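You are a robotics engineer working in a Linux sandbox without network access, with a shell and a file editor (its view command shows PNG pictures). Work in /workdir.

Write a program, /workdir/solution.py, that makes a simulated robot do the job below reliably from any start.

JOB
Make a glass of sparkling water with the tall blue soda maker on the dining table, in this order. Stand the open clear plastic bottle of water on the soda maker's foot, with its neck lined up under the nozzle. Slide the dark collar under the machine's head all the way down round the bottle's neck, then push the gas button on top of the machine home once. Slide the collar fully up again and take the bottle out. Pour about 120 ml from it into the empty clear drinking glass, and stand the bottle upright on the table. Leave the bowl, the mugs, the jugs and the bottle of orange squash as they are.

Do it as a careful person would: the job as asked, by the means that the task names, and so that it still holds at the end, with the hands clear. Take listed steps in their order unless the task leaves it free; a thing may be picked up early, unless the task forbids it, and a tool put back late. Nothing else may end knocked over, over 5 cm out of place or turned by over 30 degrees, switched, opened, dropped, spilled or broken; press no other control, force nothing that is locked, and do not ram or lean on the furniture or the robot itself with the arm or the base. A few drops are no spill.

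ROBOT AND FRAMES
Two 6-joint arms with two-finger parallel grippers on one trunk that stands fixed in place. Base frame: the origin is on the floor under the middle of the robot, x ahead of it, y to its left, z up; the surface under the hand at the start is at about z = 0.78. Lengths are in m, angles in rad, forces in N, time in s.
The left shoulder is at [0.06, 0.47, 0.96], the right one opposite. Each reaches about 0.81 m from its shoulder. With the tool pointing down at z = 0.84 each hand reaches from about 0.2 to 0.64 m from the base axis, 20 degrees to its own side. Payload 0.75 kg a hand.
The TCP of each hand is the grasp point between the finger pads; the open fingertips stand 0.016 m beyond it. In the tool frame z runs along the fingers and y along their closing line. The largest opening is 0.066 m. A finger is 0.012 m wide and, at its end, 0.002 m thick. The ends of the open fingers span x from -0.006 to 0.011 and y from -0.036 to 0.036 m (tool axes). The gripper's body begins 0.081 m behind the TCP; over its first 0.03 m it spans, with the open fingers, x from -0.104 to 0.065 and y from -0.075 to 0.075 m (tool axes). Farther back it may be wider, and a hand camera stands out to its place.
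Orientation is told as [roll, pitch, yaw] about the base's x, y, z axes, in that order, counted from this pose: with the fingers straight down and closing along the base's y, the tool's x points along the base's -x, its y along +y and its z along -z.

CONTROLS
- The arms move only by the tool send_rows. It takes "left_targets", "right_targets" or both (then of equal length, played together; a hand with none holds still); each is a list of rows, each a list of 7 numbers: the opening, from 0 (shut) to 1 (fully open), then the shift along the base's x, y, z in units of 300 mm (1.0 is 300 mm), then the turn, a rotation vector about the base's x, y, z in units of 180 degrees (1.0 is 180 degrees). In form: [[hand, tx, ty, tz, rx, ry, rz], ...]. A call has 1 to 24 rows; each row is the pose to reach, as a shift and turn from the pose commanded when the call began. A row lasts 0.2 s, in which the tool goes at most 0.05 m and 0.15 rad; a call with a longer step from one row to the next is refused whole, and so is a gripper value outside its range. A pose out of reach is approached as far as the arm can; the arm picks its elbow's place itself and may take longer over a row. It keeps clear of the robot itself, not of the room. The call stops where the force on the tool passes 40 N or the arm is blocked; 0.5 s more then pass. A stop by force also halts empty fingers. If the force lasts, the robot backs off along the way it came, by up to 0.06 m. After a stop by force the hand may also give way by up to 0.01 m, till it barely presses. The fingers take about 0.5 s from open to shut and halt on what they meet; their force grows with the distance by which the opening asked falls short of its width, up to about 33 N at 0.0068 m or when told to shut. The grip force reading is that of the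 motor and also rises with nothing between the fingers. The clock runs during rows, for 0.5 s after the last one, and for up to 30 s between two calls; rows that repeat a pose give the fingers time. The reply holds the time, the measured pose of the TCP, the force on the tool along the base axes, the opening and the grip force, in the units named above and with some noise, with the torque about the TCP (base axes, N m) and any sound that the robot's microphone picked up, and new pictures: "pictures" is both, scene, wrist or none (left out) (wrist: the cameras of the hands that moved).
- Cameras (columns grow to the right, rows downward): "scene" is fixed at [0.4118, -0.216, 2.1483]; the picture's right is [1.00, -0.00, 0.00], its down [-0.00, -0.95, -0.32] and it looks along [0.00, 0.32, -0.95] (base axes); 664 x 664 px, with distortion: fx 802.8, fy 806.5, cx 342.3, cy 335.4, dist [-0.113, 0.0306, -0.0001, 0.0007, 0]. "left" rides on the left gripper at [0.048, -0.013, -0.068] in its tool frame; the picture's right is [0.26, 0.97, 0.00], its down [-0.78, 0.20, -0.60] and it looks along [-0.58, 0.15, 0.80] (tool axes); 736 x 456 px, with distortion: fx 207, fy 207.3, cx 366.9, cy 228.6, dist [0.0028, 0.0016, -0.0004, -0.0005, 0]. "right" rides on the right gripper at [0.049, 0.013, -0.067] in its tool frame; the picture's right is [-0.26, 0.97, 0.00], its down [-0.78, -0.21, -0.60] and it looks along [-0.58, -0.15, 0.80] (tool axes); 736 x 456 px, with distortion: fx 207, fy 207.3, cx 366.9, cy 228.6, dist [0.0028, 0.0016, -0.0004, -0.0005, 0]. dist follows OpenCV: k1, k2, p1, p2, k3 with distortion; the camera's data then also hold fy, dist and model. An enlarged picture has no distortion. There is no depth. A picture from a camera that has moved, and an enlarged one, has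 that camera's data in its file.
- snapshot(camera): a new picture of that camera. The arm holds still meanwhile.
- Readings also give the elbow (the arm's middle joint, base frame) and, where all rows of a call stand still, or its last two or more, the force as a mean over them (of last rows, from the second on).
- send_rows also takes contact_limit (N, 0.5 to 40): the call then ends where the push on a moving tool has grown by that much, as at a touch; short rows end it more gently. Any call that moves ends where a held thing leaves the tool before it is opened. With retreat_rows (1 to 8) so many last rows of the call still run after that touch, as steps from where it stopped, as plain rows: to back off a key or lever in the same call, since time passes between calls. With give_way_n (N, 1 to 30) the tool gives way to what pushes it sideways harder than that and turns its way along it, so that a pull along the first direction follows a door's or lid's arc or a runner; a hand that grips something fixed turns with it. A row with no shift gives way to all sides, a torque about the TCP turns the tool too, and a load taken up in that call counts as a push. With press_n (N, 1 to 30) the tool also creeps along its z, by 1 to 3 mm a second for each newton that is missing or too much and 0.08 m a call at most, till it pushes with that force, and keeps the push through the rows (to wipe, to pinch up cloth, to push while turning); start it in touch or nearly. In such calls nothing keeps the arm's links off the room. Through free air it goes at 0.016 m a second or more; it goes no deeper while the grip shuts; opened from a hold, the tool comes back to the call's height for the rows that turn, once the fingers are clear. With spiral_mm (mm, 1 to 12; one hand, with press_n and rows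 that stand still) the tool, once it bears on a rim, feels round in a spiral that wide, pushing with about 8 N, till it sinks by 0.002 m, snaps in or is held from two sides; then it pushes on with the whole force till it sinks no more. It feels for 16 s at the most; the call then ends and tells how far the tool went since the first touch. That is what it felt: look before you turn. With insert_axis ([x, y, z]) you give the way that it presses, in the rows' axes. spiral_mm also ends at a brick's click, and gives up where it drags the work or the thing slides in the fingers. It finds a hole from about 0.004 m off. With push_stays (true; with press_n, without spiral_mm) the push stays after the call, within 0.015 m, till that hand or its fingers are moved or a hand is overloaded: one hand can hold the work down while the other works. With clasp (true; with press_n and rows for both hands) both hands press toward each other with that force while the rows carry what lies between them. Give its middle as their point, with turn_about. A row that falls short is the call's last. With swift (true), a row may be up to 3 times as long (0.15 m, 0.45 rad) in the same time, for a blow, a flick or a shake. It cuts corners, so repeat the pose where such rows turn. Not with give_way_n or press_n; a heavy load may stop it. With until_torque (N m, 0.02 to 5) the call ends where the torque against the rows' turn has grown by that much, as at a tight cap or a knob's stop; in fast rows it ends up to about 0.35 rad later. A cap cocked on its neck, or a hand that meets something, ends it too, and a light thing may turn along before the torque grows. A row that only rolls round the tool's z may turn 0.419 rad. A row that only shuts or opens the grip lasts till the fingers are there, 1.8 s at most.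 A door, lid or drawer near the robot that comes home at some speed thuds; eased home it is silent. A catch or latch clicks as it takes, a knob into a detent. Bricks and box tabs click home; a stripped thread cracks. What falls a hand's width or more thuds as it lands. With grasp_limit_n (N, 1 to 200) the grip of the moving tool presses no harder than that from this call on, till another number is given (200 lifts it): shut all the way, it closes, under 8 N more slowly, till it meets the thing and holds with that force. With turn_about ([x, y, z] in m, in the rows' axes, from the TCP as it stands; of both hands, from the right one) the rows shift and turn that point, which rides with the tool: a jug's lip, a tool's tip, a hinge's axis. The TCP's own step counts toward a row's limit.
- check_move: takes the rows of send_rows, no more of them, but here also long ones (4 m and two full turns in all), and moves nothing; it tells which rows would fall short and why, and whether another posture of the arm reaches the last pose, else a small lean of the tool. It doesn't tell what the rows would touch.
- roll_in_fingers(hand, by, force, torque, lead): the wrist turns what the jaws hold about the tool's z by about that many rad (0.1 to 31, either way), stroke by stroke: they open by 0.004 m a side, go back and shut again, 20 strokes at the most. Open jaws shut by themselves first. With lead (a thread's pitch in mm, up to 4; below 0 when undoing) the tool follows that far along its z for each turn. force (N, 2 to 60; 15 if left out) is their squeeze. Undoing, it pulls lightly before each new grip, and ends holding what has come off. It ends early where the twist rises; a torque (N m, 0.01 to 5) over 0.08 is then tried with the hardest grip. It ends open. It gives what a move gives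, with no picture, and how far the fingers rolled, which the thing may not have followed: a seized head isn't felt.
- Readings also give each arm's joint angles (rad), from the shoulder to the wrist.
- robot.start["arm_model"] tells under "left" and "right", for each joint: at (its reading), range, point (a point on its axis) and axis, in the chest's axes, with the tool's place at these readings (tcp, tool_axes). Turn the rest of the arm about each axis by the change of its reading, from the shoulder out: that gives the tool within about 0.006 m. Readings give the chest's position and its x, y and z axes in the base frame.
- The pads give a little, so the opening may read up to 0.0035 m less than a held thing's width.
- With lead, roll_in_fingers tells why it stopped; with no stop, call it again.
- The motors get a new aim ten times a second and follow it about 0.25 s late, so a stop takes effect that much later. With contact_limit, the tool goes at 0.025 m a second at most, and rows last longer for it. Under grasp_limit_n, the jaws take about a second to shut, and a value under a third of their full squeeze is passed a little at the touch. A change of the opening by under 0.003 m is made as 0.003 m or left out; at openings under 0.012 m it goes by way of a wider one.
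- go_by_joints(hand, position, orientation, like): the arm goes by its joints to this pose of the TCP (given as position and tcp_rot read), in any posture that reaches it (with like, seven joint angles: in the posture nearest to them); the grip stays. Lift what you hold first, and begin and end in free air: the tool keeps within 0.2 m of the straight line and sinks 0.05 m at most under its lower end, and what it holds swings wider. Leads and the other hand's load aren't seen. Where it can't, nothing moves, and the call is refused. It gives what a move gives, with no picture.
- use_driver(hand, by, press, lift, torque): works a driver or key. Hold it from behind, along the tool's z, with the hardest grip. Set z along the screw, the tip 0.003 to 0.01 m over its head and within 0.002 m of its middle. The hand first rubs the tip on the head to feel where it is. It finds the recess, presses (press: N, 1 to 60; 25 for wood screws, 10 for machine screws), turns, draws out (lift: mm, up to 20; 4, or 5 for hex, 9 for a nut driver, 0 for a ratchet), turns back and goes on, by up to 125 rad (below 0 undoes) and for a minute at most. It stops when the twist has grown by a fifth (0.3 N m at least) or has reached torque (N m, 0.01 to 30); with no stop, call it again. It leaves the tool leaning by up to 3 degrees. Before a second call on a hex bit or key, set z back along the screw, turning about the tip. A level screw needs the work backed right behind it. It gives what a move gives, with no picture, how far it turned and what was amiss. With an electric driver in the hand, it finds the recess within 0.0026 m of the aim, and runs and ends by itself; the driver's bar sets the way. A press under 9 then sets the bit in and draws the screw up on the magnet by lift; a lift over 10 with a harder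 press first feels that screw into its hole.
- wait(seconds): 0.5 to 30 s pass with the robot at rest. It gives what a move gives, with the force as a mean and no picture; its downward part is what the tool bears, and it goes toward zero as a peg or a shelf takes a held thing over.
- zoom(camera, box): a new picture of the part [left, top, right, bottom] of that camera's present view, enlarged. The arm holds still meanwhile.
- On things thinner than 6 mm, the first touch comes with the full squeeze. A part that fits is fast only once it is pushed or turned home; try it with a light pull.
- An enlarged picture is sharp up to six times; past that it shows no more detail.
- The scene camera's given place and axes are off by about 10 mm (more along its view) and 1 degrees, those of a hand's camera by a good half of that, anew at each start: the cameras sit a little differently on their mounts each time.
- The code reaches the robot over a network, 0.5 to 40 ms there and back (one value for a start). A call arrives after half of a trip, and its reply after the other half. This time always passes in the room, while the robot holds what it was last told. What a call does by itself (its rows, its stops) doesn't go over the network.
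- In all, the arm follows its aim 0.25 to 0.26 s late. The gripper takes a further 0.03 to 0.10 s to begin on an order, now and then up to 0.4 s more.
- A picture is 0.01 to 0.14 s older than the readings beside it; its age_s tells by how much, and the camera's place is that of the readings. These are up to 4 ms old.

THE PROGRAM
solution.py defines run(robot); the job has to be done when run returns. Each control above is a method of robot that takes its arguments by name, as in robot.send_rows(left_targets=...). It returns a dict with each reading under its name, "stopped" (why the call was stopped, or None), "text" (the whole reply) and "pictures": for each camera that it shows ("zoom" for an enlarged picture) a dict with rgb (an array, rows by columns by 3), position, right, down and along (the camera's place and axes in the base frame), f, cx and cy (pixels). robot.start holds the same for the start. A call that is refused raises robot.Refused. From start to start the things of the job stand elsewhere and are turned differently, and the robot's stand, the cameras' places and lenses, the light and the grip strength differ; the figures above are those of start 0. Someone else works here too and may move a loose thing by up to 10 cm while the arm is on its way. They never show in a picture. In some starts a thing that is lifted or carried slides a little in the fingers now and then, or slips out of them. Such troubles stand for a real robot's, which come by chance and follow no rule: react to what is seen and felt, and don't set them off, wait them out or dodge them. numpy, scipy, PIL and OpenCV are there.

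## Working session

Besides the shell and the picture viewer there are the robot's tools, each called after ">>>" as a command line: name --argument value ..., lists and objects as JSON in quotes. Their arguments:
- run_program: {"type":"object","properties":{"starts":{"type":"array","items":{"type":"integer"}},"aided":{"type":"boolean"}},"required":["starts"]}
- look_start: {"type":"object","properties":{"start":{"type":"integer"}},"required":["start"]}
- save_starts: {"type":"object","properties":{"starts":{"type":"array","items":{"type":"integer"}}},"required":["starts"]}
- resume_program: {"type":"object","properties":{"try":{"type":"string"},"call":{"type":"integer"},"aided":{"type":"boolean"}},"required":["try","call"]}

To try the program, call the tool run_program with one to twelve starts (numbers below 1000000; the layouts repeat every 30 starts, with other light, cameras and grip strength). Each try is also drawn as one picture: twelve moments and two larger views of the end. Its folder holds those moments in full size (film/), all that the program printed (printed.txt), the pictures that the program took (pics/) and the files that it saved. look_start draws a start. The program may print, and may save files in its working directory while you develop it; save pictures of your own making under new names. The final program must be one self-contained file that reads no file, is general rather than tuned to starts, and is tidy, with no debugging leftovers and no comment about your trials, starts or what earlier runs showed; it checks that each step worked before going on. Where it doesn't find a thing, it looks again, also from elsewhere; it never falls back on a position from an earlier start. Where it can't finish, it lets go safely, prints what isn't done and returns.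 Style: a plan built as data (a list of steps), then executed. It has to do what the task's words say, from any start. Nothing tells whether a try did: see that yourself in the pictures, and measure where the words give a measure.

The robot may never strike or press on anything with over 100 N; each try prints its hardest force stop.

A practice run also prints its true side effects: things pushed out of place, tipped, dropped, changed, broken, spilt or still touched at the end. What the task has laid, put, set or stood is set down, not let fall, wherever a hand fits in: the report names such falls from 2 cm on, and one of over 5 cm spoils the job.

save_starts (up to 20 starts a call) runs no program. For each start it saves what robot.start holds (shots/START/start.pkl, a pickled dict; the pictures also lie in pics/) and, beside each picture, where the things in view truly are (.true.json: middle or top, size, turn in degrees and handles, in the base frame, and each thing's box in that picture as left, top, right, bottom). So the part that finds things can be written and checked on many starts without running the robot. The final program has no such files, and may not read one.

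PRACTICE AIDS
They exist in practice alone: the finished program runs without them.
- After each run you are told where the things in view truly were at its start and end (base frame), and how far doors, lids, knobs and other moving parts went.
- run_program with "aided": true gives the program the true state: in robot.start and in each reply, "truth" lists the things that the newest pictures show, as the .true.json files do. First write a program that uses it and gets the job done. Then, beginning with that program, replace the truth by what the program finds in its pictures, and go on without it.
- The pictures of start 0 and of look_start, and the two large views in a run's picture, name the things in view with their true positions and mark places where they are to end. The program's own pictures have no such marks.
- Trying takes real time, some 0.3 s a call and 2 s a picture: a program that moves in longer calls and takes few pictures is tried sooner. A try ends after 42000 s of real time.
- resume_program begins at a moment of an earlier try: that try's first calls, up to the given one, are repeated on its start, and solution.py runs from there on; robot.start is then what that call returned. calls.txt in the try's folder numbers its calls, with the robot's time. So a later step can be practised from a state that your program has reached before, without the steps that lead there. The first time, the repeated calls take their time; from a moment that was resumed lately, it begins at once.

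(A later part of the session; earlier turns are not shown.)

```bash
cd /workdir/runs; f(){ grep -v '^$' $1/printed.txt | sed "s/; glass true[^;]*//; s/ bottle true/ B/; s/ !! None \['stops so far[^]]*\]//" | cut -c1-190; }; f 017_start17 | grep -n "Done\|Trying" | cut -c1-200; f 017_start17 | awk '/Done: stand the bottle under/{p=1} p' | grep -v "settle<slide\|glide<slide" | head -95
```

```text
5:Done: find the soda maker, the bottle and the glass.
66:Trying to stand the bottle under the nozzle: the bottle's neck is not under the nozzle.
102:Done: stand the bottle under the nozzle.
127:Done: slide the collar down.
148:Trying to push the gas button: a place is out of reach.
152:Done: push the gas button.
181:Done: slide the collar up.
224:Trying to take the bottle out: stopped in row 3 (left hand): the held thing left the tool; the commanded pose is now the measured one.
266:Trying to take the bottle out: stopped in row 3 (left hand): the force on the tool passed its limit at 108 N (the readings are from after the stop); the commanded pose is now the measured on
285:Trying to take the bottle out: the fingers missed the bottle's neck.
304:Trying to take the bottle out: the fingers missed the bottle's neck.
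323:Trying to take the bottle out: the fingers missed the bottle's neck.
341:Trying to take the bottle out: the fingers missed the bottle's neck.
Done: stand the bottle under the nozzle.
103 t108 move<go<slide_collar [-157.3, 36.3, 341.5] F[3, 2, -13] op 0.0659
104 t108 move<go<slide_collar [-157.5, 36.3, 344.8] F[3, 1, -13] op 0.0659
105 t110 set_grip<slide_collar [-157.6, 36.4, 346.2] F[4, -1, -6] op 0.036
   106 look ('collar',) -> 0.83 [0.74, 0.83] B [-5.0, 0.0, 130.0] tilt 0 err [2.3, -0.8, -1.1]; collar 0.0008/-0.0000
   110 look ('collar',) -> 0.65 [0.78, 0.65] B [-5.0, 0.0, 130.0] tilt 0 err [2.4, -0.8, -1.1]; collar 0.0008/-0.0001
114 t119 set_grip<slide_collar [-61.4, 0.6, 340.8] F[-12, 6, 0] op 0.0064
115 t120 move<slide_collar [-61.5, 1.1, 334.7] F[7, -1, 17] op 0.0064
116 t122 move<slide_collar [-61.8, 1.3, 317.5] F[7, 0, 17] op 0.0064
117 t123 move<slide_collar [-61.7, 1.6, 299.5] F[9, 0, 17] op 0.0064
118 t124 move<slide_collar [-62.0, 2.1, 282.8] F[12, -1, 16] op 0.0064
119 t126 move<slide_collar [-62.0, 2.1, 266.1] F[4, 4, 17] op 0.0064
   120 look () -> 0.45 [0.45] B [-5.0, 0.0, 130.0] tilt 0 err [2.4, -0.7, -1.1]; collar 0.0748/-0.0001
121 t128 move<slide_collar [-62.0, 1.7, 242.7] F[-1, 7, 19] op 0.0064
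122 t129 set_grip<slide_collar [-62.2, 1.8, 242.7] F[3, 1, 1] op 0.0064
123 t130 set_grip<slide_collar [-63.7, -1.3, 240.9] F[2, 0, 2] op 0.0365
124 t132 move<slide_collar [-108.5, 16.0, 239.3] F[13, -4, -7] op 0.0365
   125 look ('collar',) -> 0.77 [0.67, 0.77] B [-5.0, 0.0, 130.0] tilt 0 err [3.0, -1.0, -1.1]; collar 0.095/0.0937
126 t134 move<slide_collar [-164.5, 37.5, 252.1] F[15, -6, -5] op 0.0365
Done: slide the collar down.
127 t138 move<go<push_button [-181.0, 57.8, 397.9] F[4, -1, -11] op 0.0365
128 t139 move<go<push_button [-181.3, 55.8, 402.1] F[4, -1, -11] op 0.0365
129 t140 set_grip<push_button [-180.9, 57.4, 403.1] F[5, -1, -10] op 0.0
130 t142 swing<push_button [-120.1, 54.4, 512.0] F[-11, 2, -15] op 0.0
   131 look () -> 0.81 [0.81] B [-5.0, 0.0, 130.0] tilt 0 err [2.9, -0.9, -1.1]; collar 0.095/0.0935
132 t145 move<push_button [9.2, 1.6, 500.1] F[-20, 8, -19] op 0.0
   133 look () -> 0.97 [0.97] B [-5.0, 0.0, 130.0] tilt 0 err [2.9, -0.9, -1.1]; collar 0.095/0.0935
134 t146 move<settle<push_button [14.1, -0.4, 475.1] F[24, -8, 16] op 0.0
135 t147 move<settle<push_button [10.9, 3.3, 486.5] F[-2, 0, -11] op 0.0
136 t148 move<settle<push_button [8.9, 4.8, 490.1] F[24, -7, 16] op 0.0
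137 t149 move<settle<push_button [10.1, 4.3, 483.8] F[24, -7, 16] op 0.0
138 t150 move<push_button [8.3, 2.2, 479.8] F[11, -3, 3] op 0.0
139 t151 move<push_button [10.4, 3.2, 475.1] F[23, -8, 16] op 0.0
140 t152 move<push_button [9.0, 4.3, 473.4] F[22, -6, 16] op 0.0
141 t153 move<push_button [8.4, 4.3, 472.2] F[22, -6, 17] op 0.0 !! None ['heard: click']
142 t155 move<push_button [9.1, 4.0, 471.0] F[6, -2, 14] op 0.0
143 t157 wait<push_button [9.3, 3.8, 470.9] F[5, -1, 12] op 0.0
144 t158 move<push_button [13.3, 7.1, 506.7] F[-22, 8, -21] op 0.0
145 t160 move<push_button [-127.3, 43.9, 517.3] F[14, -4, 12] op 0.0
146 t162 swing<rise<push_button [-171.0, 49.6, 395.9] F[14, -4, 7] op 0.0 !! None ["left hand out of reach, approached as far as the arm can: row 5 (row 5: the arm can't take that pose from 
Trying to push the gas button: a place is out of reach.
147 t164 set_grip<recover [-171.4, 50.0, 396.3] F[9, -3, 5] op 0.0659
148 t166 move<recover [-243.5, 75.9, 403.5] F[12, -2, 5] op 0.0659
149 t167 swing<rise<recover [-218.0, 54.7, 346.0] F[-2, -1, 10] op 0.0659
Done: push the gas button.
150 t172 move<go<slide_collar [-158.3, 40.8, 257.6] F[-12, 4, 4] op 0.0659
151 t172 move<go<slide_collar [-153.8, 39.3, 250.0] F[-13, 2, 4] op 0.0659
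152 t174 set_grip<slide_collar [-153.2, 40.0, 250.4] F[-11, 4, 2] op 0.036
   153 look ('collar',) -> 0.54 [0.45, 0.54] B [-5.0, 0.0, 130.0] tilt 0 err [2.8, -0.9, -1.1]; collar 0.095/0.0941
   159 look ('collar',) -> 0.74 [0.58, 0.74] B [-5.0, 0.0, 130.0] tilt 0 err [2.3, -0.7, -1.0]; collar 0.095/0.0941
163 t185 set_grip<slide_collar [-61.6, -0.6, 246.3] F[-16, 6, 0] op 0.0064
164 t187 move<slide_collar [-61.3, -0.6, 247.1] F[-4, 2, -21] op 0.0067
165 t188 move<slide_collar [-61.8, -0.6, 255.6] F[3, -2, -23] op 0.0066
166 t190 move<slide_collar [-61.6, -0.7, 270.6] F[3, 0, -25] op 0.0066
167 t191 move<slide_collar [-61.5, -0.5, 287.7] F[4, -1, -26] op 0.0066
168 t192 move<slide_collar [-61.7, -0.6, 303.7] F[5, -1, -25] op 0.0066
169 t194 move<slide_collar [-61.4, -0.4, 319.8] F[9, -1, -23] op 0.0066
   170 look () -> 0.6 [0.6] B [-5.0, 0.0, 130.0] tilt 0 err [2.4, -0.7, -1.0]; collar 0.0219/0.0941
171 t196 move<slide_collar [-61.4, -1.4, 337.8] F[12, -2, -23] op 0.0066
172 t197 move<slide_collar [-62.2, -1.3, 342.5] F[28, -9, -13] op 0.0064
173 t199 set_grip<slide_collar [-64.0, -3.5, 342.5] F[-2, 6, -4] op 0.0066
174 t200 set_grip<slide_collar [-68.2, -14.8, 342.4] F[-5, 4, -4] op 0.0365
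175 t202 move<slide_collar [-104.9, 16.9, 347.4] F[15, -6, 0] op 0.0365
   176 look ('collar',) -> 0.68 [0.69, 0.68] B [-6.0, 0.0, 130.0] tilt 0 err [4.1, -0.7, -1.0]; collar 0.0001/-0.0025
177 t204 move<slide_collar [-166.9, 37.4, 346.7] F[14, -5, 0] op 0.0365
Done: slide the collar up.
178 t208 move<go<pick_up<take_out [-149.5, 65.6, 237.6] F[3, 1, 9] op 0.0365
179 t210 set_grip<pick_up<take_out [-149.7, 65.2, 236.5] F[2, -1, 5] op 0.0657
180 t211 move<settle<pick_up<take_out [-156.6, 42.7, 228.5] F[0, 2, -16] op 0.0657
181 t212 move<settle<pick_up<take_out [-155.0, 47.7, 232.4] F[0, 0, -11] op 0.0657
   182 look ('bottle',) -> 0.59 [0.8, 0.59] base [-2.4, -0.7, 15.0] B [-6.0, 0.0, 130.0] tilt 0 err [3.6, -0.6, -1.0]; collar 0.0001/-0.0024
183 t215 move<settle<pick_up<take_out [-69.4, 21.8, 230.0] F[-14, 3, 2] op 0.0657
184 t216 move<settle<pick_up<take_out [-68.0, 20.1, 229.0] F[-2, 2, -11] op 0.0657
185 t217 move<settle<pick_up<take_out [-68.9, 20.7, 232.4] F[15, -5, -7] op 0.0657
186 t219 move<settle<pick_up<take_out [-68.8, 22.5, 232.3] F[14, -2, -10] op 0.0657
187 t220 move<settle<pick_up<take_out [-69.5, 20.8, 232.7] F[-2, 0, -14] op 0.0657
   188 look ('bottle',) -> 0.53 [0.85, 0.53] base [-2.2, -0.8, 14.9] B [-6.0, 0.0, 130.0] tilt 0 err [3.9, -0.7, -1.1]; collar 0.0001/-0.0025
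189 t221 move<glide<pick_up<take_out [-46.3, 12.2, 234.6] F[-14, 5, 2] op 0.0657
190 t222 move<glide<pick_up<take_out [-25.1, 6.4, 234.3] F[-14, 4, 2] op 0.0657
191 t224 move<glide<pick_up<take_out [-2.4, -1.5, 230.3] F[-14, 5, 2] op 0.0657
   192 look ('bottle',) -> 0.56 [0.92, 0.56] base [-1.9, -0.8, 14.9] B [-6.0, 0.0, 130.0] tilt 0 err [4.1, -0.7, -1.1]; collar 0.0001/-0.0024
193 t225 move<settle<pick_up<take_out [-2.7, -2.2, 231.7] F[4, -2, 5] op 0.0657
194 t226 move<settle<pick_up<take_out [-1.8, -1.1, 231.9] F[-5, 1, -6] op 0.0657
195 t228 set_grip<pick_up<take_out [-1.3, -0.4, 232.5] F[-1, 0, 0] op 0.0347
196 t229 move<pick_up<take_out [0.1, -0.6, 232.3] F[0, -1, -11] op 0.0347
   197 look ('bottle',) -> 0.62 [0.81, 0.62] base [-2.0, 0.2, 12.7] held [-0.4, 0.6, -2.2] [0.2, -1.0] lean [0.2, 0.2] B [-4.0, 1.0, 130.0] tilt 0 err [2.3, -0.3, -3.3]; collar 0.0001/-0.002
198 t230 move<settle<pick_up<take_out [0.0, -1.9, 233.5] F[1, 2, -16] op 0.0347
199 t231 move<settle<pick_up<take_out [-0.7, -1.8, 248.6] F[0, 1, -9] op 0.0358
200 t232 move<settle<pick_up<take_out [-0.6, -2.6, 248.5] F[0, 1, 7] op 0.0351
201 t233 move<settle<pick_up<take_out [-0.5, -2.0, 248.3] F[-1, 0, 10] op 0.035
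202 t234 move<settle<pick_up<take_out [-0.3, -1.1, 248.3] F[0, 1, 14] op 0.035
203 t235 move<glide<shift<take_out [5.6, -3.5, 248.4] F[-15, 6, 14] op 0.035
   204 look ('bottle',) -> 0.18 [0.97, 0.18] base [8.2, -3.0, 31.7] held [-0.4, 0.6, -2.2] [0.2, -1.0] lean [-1.3, 0.2] B [2.0, -2.0, 131.0] tilt 1 err [3.7, -0.5, 14.6]; collar 0.0001/-0.00
205 t236 move<settle<shift<take_out [5.2, -4.4, 249.2] F[-6, 0, 19] op 0.035
206 t237 move<settle<shift<take_out [5.7, -3.6, 247.7] F[2, -1, 26] op 0.0349
```

View /workdir/runs/017_start17/film.png

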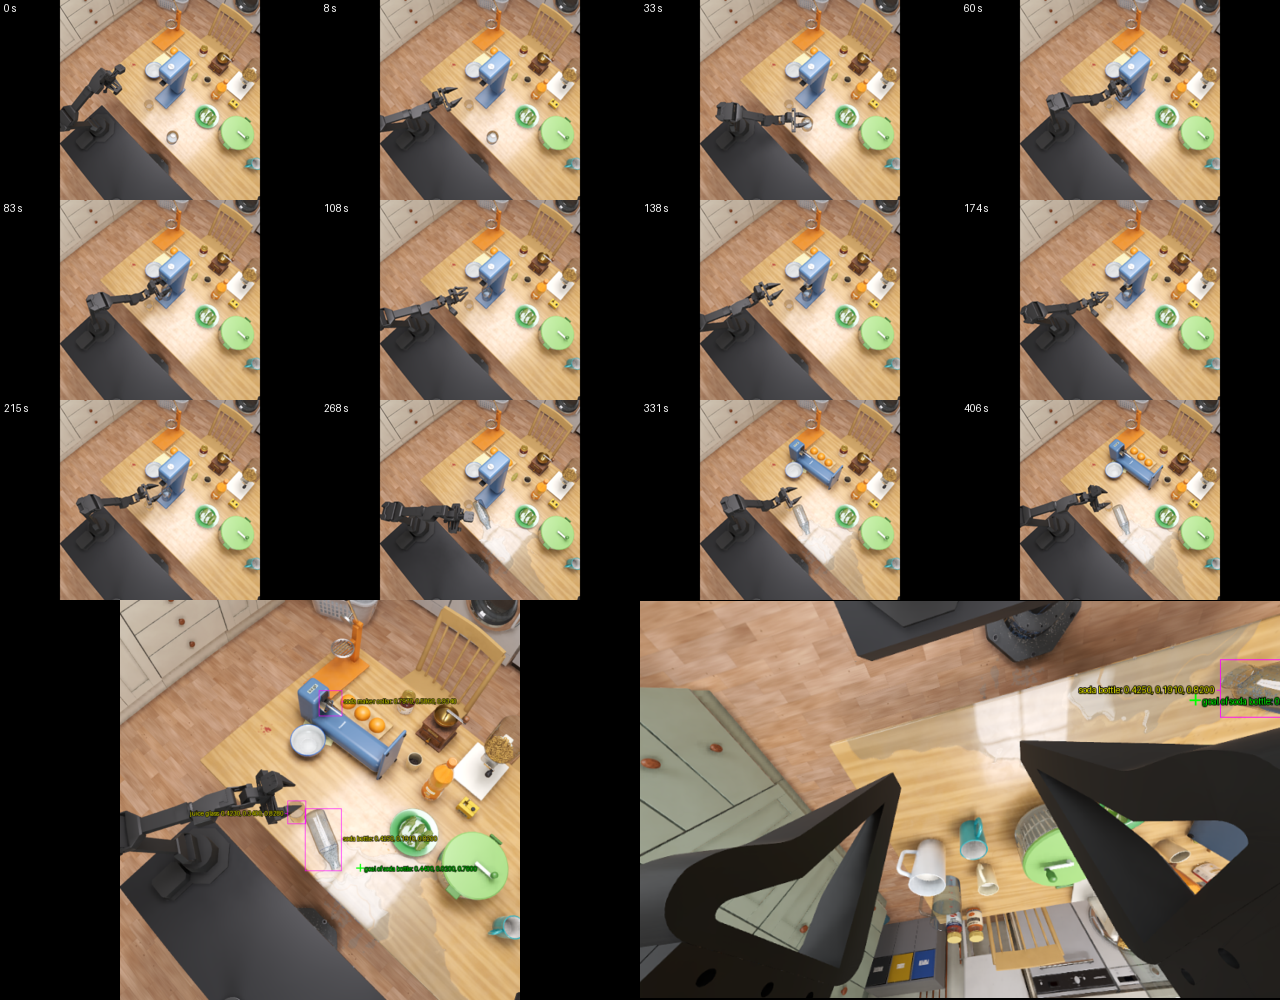

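```bash
cd /workdir/runs; f(){ grep -v '^$' $1/printed.txt | sed "s/; glass true[^;]*//; s/ bottle true/ B/; s/ !! None \['stops so far[^]]*\]//" | cut -c1-175; }; f 017_start17 | sed -n '214,268p'; echo; f 017_start17 | sed -n '50,66p;84,101p'; grep -h "out of reach" 017_start17/printed.txt | head -1 | cut -c1-400
```

```text
   210 look ('bottle',) -> 0.25 [0.95, 0.25] base [-39.8, -27.8, 27.4] held [-0.4, 0.6, -2.2] [0.2, -1.0] lean [-1.1, 0.2] B [-24.0, -15.0, 135.0] tilt 14 err [-17.8, -12.4, 6
211 t243 move<settle<shift<take_out [-44.7, -33.1, 243.8] F[-2, 2, 26] op 0.037
212 t244 move<settle<shift<take_out [-45.3, -33.8, 243.3] F[-7, 1, 26] op 0.037
213 t246 move<glide<shift<take_out [-58.6, -39.7, 241.6] F[13, -2, 8] op 0.0374
214 t247 move<glide<shift<take_out [-76.2, -48.8, 238.6] F[12, -3, 6] op 0.0378
215 t248 move<glide<shift<take_out [-92.1, -58.9, 235.1] F[10, -6, 0] op 0.037
   216 look ('bottle',) -> 0.22 [0.89, 0.22] base [-97.2, -57.9, 17.6] held [-0.4, 0.6, -2.2] [0.2, -1.0] lean [1.2, 0.4] B [-51.0, -33.0, 132.0] tilt 29 err [-43.9, -24.1, -0
217 t249 move<settle<shift<take_out [-91.7, -57.6, 235.0] F[9, -7, -2] op 0.0368
218 t250 move<settle<shift<take_out [-90.9, -56.0, 235.4] F[-2, -1, -2] op 0.0367
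219 t252 move<glide<shift<take_out [-107.0, -63.3, 236.3] F[2, 1, -3] op 0.0 !! stopped in row 3 (left hand): the held thing left the tool; the commanded pose is now the measu
Trying to take the bottle out: stopped in row 3 (left hand): the held thing left the tool; the commanded pose is now the measured one.
220 t254 set_grip<let_go<recover [-107.0, -63.3, 236.2] F[1, -1, -2] op 0.0657
221 t255 move<glide<let_go<recover [-120.8, -53.8, 228.7] F[13, -8, -6] op 0.0657
222 t256 move<glide<let_go<recover [-140.4, -40.4, 238.1] F[14, -6, -7] op 0.0657
223 t257 move<glide<let_go<recover [-156.6, -29.2, 236.6] F[13, -7, -6] op 0.0657
   224 look ('bottle',) -> 0.21 [0.98, 0.21] base [-111.6, -62.0, -0.0] B [-133.0, -85.0, 43.0] tilt 95 err [21.5, 23.1, 71.0]; collar 0.0004/-0.0024
225 t259 move<let_go<recover [-241.0, 29.4, 230.7] F[14, -6, -10] op 0.0657
226 t261 swing<rise<recover [-225.7, 22.2, 339.7] F[6, -1, -13] op 0.0657
   227 locate ('bottle',) -> 0.0 [0.08, 0.28, 0.28] base [-111.6, -62.0, -0.0] B [-133.0, -85.0, 43.0] tilt 95 err [21.5, 23.1, 71.0]; collar 0.0004/-0.0024
   229 locate ('bottle',) -> 0.0 [0.31, 0.39, 0.19] base [-111.6, -62.0, -0.0] B [-133.0, -85.0, 43.0] tilt 95 err [21.5, 23.1, 71.0]; collar 0.0005/-0.0024
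   230 locate ('bottle',) -> 0.0 [0.19, 0.26, 0.25] base [-111.6, -62.0, -0.0] B [-133.0, -85.0, 43.0] tilt 95 err [21.5, 23.1, 71.0]; collar 0.0005/-0.0024
   231 locate ('bottle',) -> 0.0 [0.21, 0.25, 0.24] base [-111.6, -62.0, -0.0] B [-133.0, -85.0, 43.0] tilt 95 err [21.5, 23.1, 71.0]; collar 0.0005/-0.0024
232 t264 swing<rise<views<find<pick_up<take_out [-227.2, 22.5, 342.9] F[8, -1, -9] op 0.0657
233 t268 swing<rise<views<find<pick_up<take_out [-309.5, -100.6, 384.8] F[-8, 11, -14] op 0.0657
   235 locate ('bottle',) -> 0.0 [0.31, 0.32, 0.39] base [-111.6, -62.0, -0.0] B [-133.0, -85.0, 43.0] tilt 95 err [21.5, 23.1, 71.0]; collar 0.0005/-0.0024
   236 locate ('bottle',) -> 0.0 [0.22, 0.24, 0.22] base [-111.6, -62.0, -0.0] B [-133.0, -85.0, 43.0] tilt 95 err [21.5, 23.1, 71.0]; collar 0.0005/-0.0024
   237 locate ('bottle',) -> 0.0 [0.22, 0.25, 0.23] base [-111.6, -62.0, -0.0] B [-133.0, -85.0, 43.0] tilt 95 err [21.5, 23.1, 71.0]; collar 0.0005/-0.0024
   239 locate ('bottle',) -> 0.0 [0.95, 0.39, 0.26, 0.26] base [-111.8, -62.0, -0.0] B [-133.0, -85.0, 43.0] tilt 95 err [21.2, 23.1, 71.0]; collar 0.0006/-0.0024
   240 locate ('bottle',) -> 1.0 [0.44, 0.48, 0.42] base [104.1, 18.0, 14.9] B [-133.0, -85.0, 43.0] tilt 95 err [237.1, 103.1, 85.9]; collar 0.0006/-0.0024
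241 t274 swing<rise<go<pick_up<take_out [-318.7, -90.5, 340.8] F[9, -11, 3] op 0.0657
242 t276 swing<rise<go<pick_up<take_out [-205.3, 92.6, 339.2] F[13, -5, 3] op 0.0657
243 t279 move<go<pick_up<take_out [-57.1, 54.9, 231.1] F[-13, 2, 4] op 0.0657
244 t280 move<settle<pick_up<take_out [-50.5, 56.6, 234.7] F[-14, 3, 1] op 0.0657
   245 locate ('bottle',) -> 0.0 [0.2, 0.32, 0.18] base [104.1, 18.0, 14.9] B [-133.0, -85.0, 43.0] tilt 95 err [237.1, 103.1, 85.9]; collar 0.0007/-0.0024
   246 look ('bottle',) -> 0.04 [0.74, 0.04] base [104.2, 18.0, 14.9] B [-133.0, -85.0, 43.0] tilt 95 err [237.1, 103.1, 85.9]; collar 0.0007/-0.0024
247 t282 move<settle<pick_up<take_out [35.1, 38.1, 229.4] F[-16, 4, 2] op 0.0657
248 t284 move<settle<pick_up<take_out [36.7, 33.1, 230.8] F[-9, 2, -5] op 0.0657
249 t285 move<settle<pick_up<take_out [35.2, 35.1, 229.0] F[13, -3, -2] op 0.0657
250 t286 move<settle<pick_up<take_out [36.5, 35.2, 229.5] F[-4, 1, -8] op 0.0657
251 t286 move<settle<pick_up<take_out [37.0, 34.1, 230.9] F[-2, 1, -7] op 0.0657
   252 locate ('bottle',) -> 0.0 [0.3, 0.14, 0.36] base [104.2, 18.0, 14.9] B [-134.0, -85.0, 43.0] tilt 95 err [238.1, 103.1, 85.9]; collar 0.0008/-0.0024
   253 look ('bottle',) -> 0.07 [0.81, 0.07] base [104.2, 18.0, 14.9] B [-134.0, -85.0, 43.0] tilt 95 err [238.2, 103.1, 85.9]; collar 0.0008/-0.0024
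254 t289 move<glide<pick_up<take_out [59.3, 29.1, 219.5] F[-26, 5, 4] op 0.0654
255 t290 move<glide<pick_up<take_out [82.5, 28.2, 227.2] F[-23, 7, 4] op 0.0654
256 t291 move<glide<pick_up<take_out [107.8, 28.0, 231.5] F[-20, 8, 2] op 0.0659
   257 look ('bottle',) -> 0.27 [0.1, 0.27] base [104.2, 18.0, 14.9] B [-148.0, -90.0, 17.0] tilt 109 err [252.2, 108.1, 111.9]; collar 0.0008/-0.0024
258 t292 move<settle<pick_up<take_out [107.6, 27.6, 231.2] F[15, 6, 1] op 0.0659
259 t293 move<settle<pick_up<take_out [104.4, 21.1, 233.8] F[16, 4, 0] op 0.0659
260 t294 move<settle<pick_up<take_out [103.8, 13.6, 238.0] F[-14, 11, 7] op 0.0659
261 t295 move<settle<pick_up<take_out [106.2, 27.2, 230.7] F[2, 4, 4] op 0.0659
262 t296 move<settle<pick_up<take_out [105.7, 23.0, 231.3] F[-6, 10, -3] op 0.0659
263 t298 set_grip<pick_up<take_out [101.9, 3.5, 251.2] F[-1, 0, 0] op 0.0 !! stopped in row 3 (left hand): the force on the tool passed its limit at 108 N (the readings are fr
Trying to take the bottle out: stopped in row 3 (left hand): the force on the tool passed its limit at 108 N (the readings are from after the stop); the commanded pose is now 
264 t300 set_grip<recover [102.0, 3.5, 251.5] F[-3, 1, 0] op 0.0658
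265 t303 move<recover [-56.8, 25.7, 256.5] F[16, -3, -6] op 0.0658

52 t51 move<settle<shift<seat_bottle [-0.1, 0.5, 233.6] F[18, -4, -12] op 0.0356
53 t52 move<settle<set_down<seat_bottle [0.3, 0.1, 233.8] F[-2, -1, -19] op 0.0356
54 t53 move<settle<set_down<seat_bottle [1.3, -0.0, 237.5] F[-2, -2, -18] op 0.0356
   55 look ('bottle',) -> 0.64 [0.84, 0.64] base [0.7, 0.7, 20.5] held [-2.1, 0.3, 0.6] [0.9, -1.0] lean [0.2, -0.1] B [-1.0, 2.0, 136.0] tilt 2 err [2.2, -1.4, -1.5]; collar 
56 t54 move<settle<set_down<seat_bottle [0.3, 1.2, 237.5] F[17, -6, -10] op 0.0356
57 t55 move<settle<set_down<seat_bottle [0.1, 1.0, 235.6] F[1, 0, 3] op 0.0356
   58 look ('bottle',) -> 0.57 [0.89, 0.57] base [0.4, 1.0, 19.3] held [-2.0, 0.3, 0.8] [0.9, -1.0] lean [0.1, -0.0] B [-2.0, 3.0, 134.0] tilt 2 err [2.7, -2.0, -0.7]; collar 
59 t57 move<set_down<seat_bottle [-0.5, 1.3, 231.6] F[4, 0, 5] op 0.0356
60 t58 move<set_down<seat_bottle [-0.6, 1.6, 231.5] F[3, 2, 9] op 0.0356
61 t59 set_grip<let_go<set_down<seat_bottle [-0.7, 1.6, 231.4] F[-3, 0, 3] op 0.0356
62 t60 set_grip<let_go<set_down<seat_bottle [-0.7, 1.5, 232.1] F[-2, 0, 6] op 0.0657
63 t62 move<glide<let_go<set_down<seat_bottle [-18.3, 7.7, 231.7] F[17, -6, -6] op 0.0657
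64 t63 move<glide<let_go<set_down<seat_bottle [-39.2, 14.3, 232.9] F[16, -4, -6] op 0.0657
65 t64 move<glide<let_go<set_down<seat_bottle [-58.1, 20.0, 233.6] F[16, -2, -6] op 0.0657
   66 look ('bottle',) -> 0.53 [0.91, 0.53] base [-2.3, 3.8, 15.1] B [-5.0, 5.0, 130.0] tilt 0 err [2.7, -1.2, -0.9]; collar 0.0007/-0.0000
67 t66 move<let_go<set_down<seat_bottle [-154.1, 48.8, 237.4] F[14, -2, -7] op 0.0657
Trying to stand the bottle under the nozzle: the bottle's neck is not under the nozzle.
85 t86 move<settle<pick_up<seat_bottle [-1.1, 4.9, 232.1] F[-2, -1, -10] op 0.0657
86 t87 set_grip<pick_up<seat_bottle [0.1, 6.8, 233.7] F[0, 1, -3] op 0.0344
87 t88 move<pick_up<seat_bottle [0.2, 3.7, 233.2] F[1, 1, -11] op 0.0344
   88 look ('bottle',) -> 0.58 [0.85, 0.58] base [-2.1, 3.6, 12.6] held [0.5, 0.7, -2.3] [0.9, -0.9] lean [0.1, 0.4] B [-5.0, 5.0, 130.0] tilt 0 err [3.2, -0.4, -3.4]; collar 
89 t89 move<settle<pick_up<seat_bottle [0.0, 3.4, 237.8] F[0, 0, -18] op 0.0344
90 t90 move<glide<shift<seat_bottle [-0.5, 2.0, 239.7] F[0, 2, -18] op 0.0344
   91 look ('bottle',) -> 0.54 [0.82, 0.54] base [-0.6, 4.3, 21.2] held [0.9, 0.7, -2.4] [0.6, -1.4] lean [-0.5, -0.2] B [-5.0, 4.0, 139.0] tilt 1 err [3.4, -0.1, -3.8]; colla
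92 t92 move<glide<shift<seat_bottle [1.1, -1.5, 242.0] F[-17, 6, -2] op 0.0344
   93 look ('bottle',) -> 0.56 [0.86, 0.56] base [0.1, 1.4, 23.5] held [0.8, 0.8, -2.4] [0.6, -1.4] lean [-0.3, -0.3] B [-4.0, 1.0, 141.0] tilt 1 err [3.6, -0.2, -3.5]; collar
94 t93 move<settle<shift<seat_bottle [2.8, -2.2, 240.7] F[-16, 6, 0] op 0.0344
95 t94 move<set_down<seat_bottle [2.6, -2.1, 232.4] F[3, -1, 3] op 0.0344
96 t96 move<set_down<seat_bottle [1.8, -2.0, 231.7] F[4, -3, 9] op 0.0344
97 t97 set_grip<let_go<set_down<seat_bottle [1.6, -2.5, 231.7] F[2, -2, 2] op 0.0344
98 t98 set_grip<let_go<set_down<seat_bottle [1.4, -2.5, 231.2] F[2, 0, 1] op 0.0659
99 t100 move<glide<let_go<set_down<seat_bottle [-26.6, 7.3, 233.0] F[16, -7, -6] op 0.0659
100 t101 move<glide<let_go<set_down<seat_bottle [-55.2, 17.5, 231.6] F[15, -6, -7] op 0.0659
   101 look ('bottle',) -> 0.63 [0.93, 0.63] base [-2.5, -0.8, 14.9] B [-5.0, 0.0, 130.0] tilt 0 err [2.5, -0.8, -1.1]; collar 0.0008/-0.0000
102 t103 move<let_go<set_down<seat_bottle [-149.8, 48.9, 235.3] F[14, -5, -7] op 0.0659
146 t162 swing<rise<push_button [-171.0, 49.6, 395.9] F[14, -4, 7] op 0.0 !! None ["left hand out of reach, approached as far as the arm can: row 5 (row 5: the arm can't take that pose from this posture; short by 0.021 m and 0.052 rad)"]
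```

```bash
cd /workdir/runs; f(){ grep -v '^$' $1/printed.txt | sed "s/; glass true[^;]*//; s/ bottle true/ B/; s/ !! None \['stops so far[^]]*\]//" | cut -c1-175; }; f 017_start0 | grep -n "Done\|Trying\|tilt [0-9.]* level\|final\|!!" | cut -c1-200; f 017_start0 | grep "move<slide_collar\|move<push" | head -50
```

```text
5:Done: find the soda maker, the bottle and the glass.
62:Trying to stand the bottle under the nozzle: the bottle's neck is not under the nozzle.
98:Trying to stand the bottle under the nozzle: the bottle's neck is not under the nozzle.
138:Trying to stand the bottle under the nozzle: the bottle's neck is not under the nozzle.
186:Trying to stand the bottle under the nozzle: the bottle's neck is not under the nozzle.
232:Done: stand the bottle under the nozzle.
260:Done: slide the collar down.
275:271 t291 move<push_button [11.9, 5.6, 472.6] F[13, -6, 16] op 0.0 !! None ['heard: click']
281:Done: push the gas button.
311:Done: slide the collar up.
351:Done: take the bottle out.
369:   tilt 72.0 level 0.0715 0.59 177
372:   tilt 75.0 level 0.069 0.63 170
375:   tilt 76.0 level 0.0695 0.62 171
378:   tilt 77.0 level 0.071 0.58 176
381:   tilt 78.0 level 0.0695 0.52 171
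384:   tilt 79.0 level 0.0705 0.5 174
387:   tilt 80.0 level 0.071 0.52 176
390:   tilt 81.0 level 0.071 0.51 176
393:   tilt 82.0 level 0.071 0.43 176
396:   tilt 83.0 level 0.075 0.37 188
399:   tilt 84.0 level 0.0735 0.37 184
402:   tilt 85.0 level 0.074 0.32 185
405:   tilt 86.0 level 0.0695 0.27 171
408:   tilt 87.0 level 0.0645 0.31 156
411:   tilt 88.0 level 0.0085 0.65 10
414:   tilt 89.0 level 0.018 0.74 32
417:   tilt 90.0 level 0.0365 0.5 78
420:   tilt 91.0 level 0.055 0.44 129
423:   tilt 92.0 level 0.0515 0.47 119
426:   tilt 93.0 level 0.059 0.68 140
429:   tilt 94.0 level 0.068 0.56 167
432:   tilt 95.0 level 0.0755 0.38 190
435:   tilt 96.0 level 0.0785 0.45 199
438:   tilt 97.0 level 0.005 0.34 2
441:   tilt 98.0 level 0.005 0.24 2
444:   tilt 99.0 level 0.003 0.12 0
447:   final level 0.073 0.13 182
451:Done: pour 120 ml into the glass.
474:Done: stand the bottle on the table.
244 t256 move<slide_collar [-62.2, -1.4, 337.4] F[11, -10, 15] op 0.0064
245 t257 move<slide_collar [-62.2, -1.5, 323.1] F[12, -6, 15] op 0.0062
246 t259 move<slide_collar [-63.0, 0.2, 307.2] F[16, -12, 15] op 0.0062
247 t260 move<slide_collar [-63.1, -1.4, 288.6] F[12, -11, 16] op 0.0064
248 t261 move<slide_collar [-63.4, -2.1, 274.2] F[14, -13, 15] op 0.0064
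249 t263 move<slide_collar [-63.7, -2.5, 259.6] F[8, -11, 14] op 0.0064
251 t265 move<slide_collar [-63.0, -1.1, 244.8] F[4, -6, 16] op 0.0064
254 t269 move<slide_collar [-105.2, 23.7, 243.1] F[12, -8, -4] op 0.0364
256 t270 move<slide_collar [-158.9, 54.1, 250.6] F[11, -8, -4] op 0.0364
262 t281 move<push_button [11.7, 4.7, 500.6] F[-23, 12, -22] op 0.0
267 t286 move<push_button [10.4, 4.5, 483.8] F[24, -12, 18] op 0.0
268 t287 move<push_button [10.7, 4.6, 480.0] F[24, -13, 17] op 0.0
269 t288 move<push_button [9.9, 4.9, 476.8] F[23, -12, 17] op 0.0
270 t289 move<push_button [9.7, 5.9, 476.0] F[12, -4, 5] op 0.0
271 t291 move<push_button [11.9, 5.6, 472.6] F[13, -6, 16] op 0.0 !! None ['heard: click']
272 t292 move<push_button [7.8, 4.3, 472.9] F[10, -6, 6] op 0.0
274 t296 move<push_button [9.4, 3.8, 511.0] F[-24, 11, -22] op 0.0
275 t298 move<push_button [-117.9, 66.0, 517.9] F[12, -8, 14] op 0.0
292 t321 move<slide_collar [-61.3, -0.0, 247.1] F[-4, 2, -17] op 0.0064
293 t322 move<slide_collar [-60.7, 0.1, 253.3] F[-2, 2, -24] op 0.0064
294 t324 move<slide_collar [-61.6, 0.1, 267.9] F[6, -3, -23] op 0.0064
295 t325 move<slide_collar [-61.2, 0.3, 285.7] F[7, -3, -24] op 0.0062
296 t326 move<slide_collar [-61.4, 0.3, 300.9] F[10, -6, -25] op 0.0064
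297 t328 move<slide_collar [-61.2, 0.5, 318.9] F[11, -3, -24] op 0.0062
299 t330 move<slide_collar [-61.7, 1.1, 340.4] F[9, -5, -23] op 0.0064
300 t331 move<slide_collar [-61.5, 0.9, 341.7] F[8, -3, -22] op 0.0064
303 t336 move<slide_collar [-103.6, 22.2, 336.3] F[13, -9, 1] op 0.0364
305 t337 move<slide_collar [-158.6, 55.1, 341.3] F[12, -8, -1] op 0.0364
```

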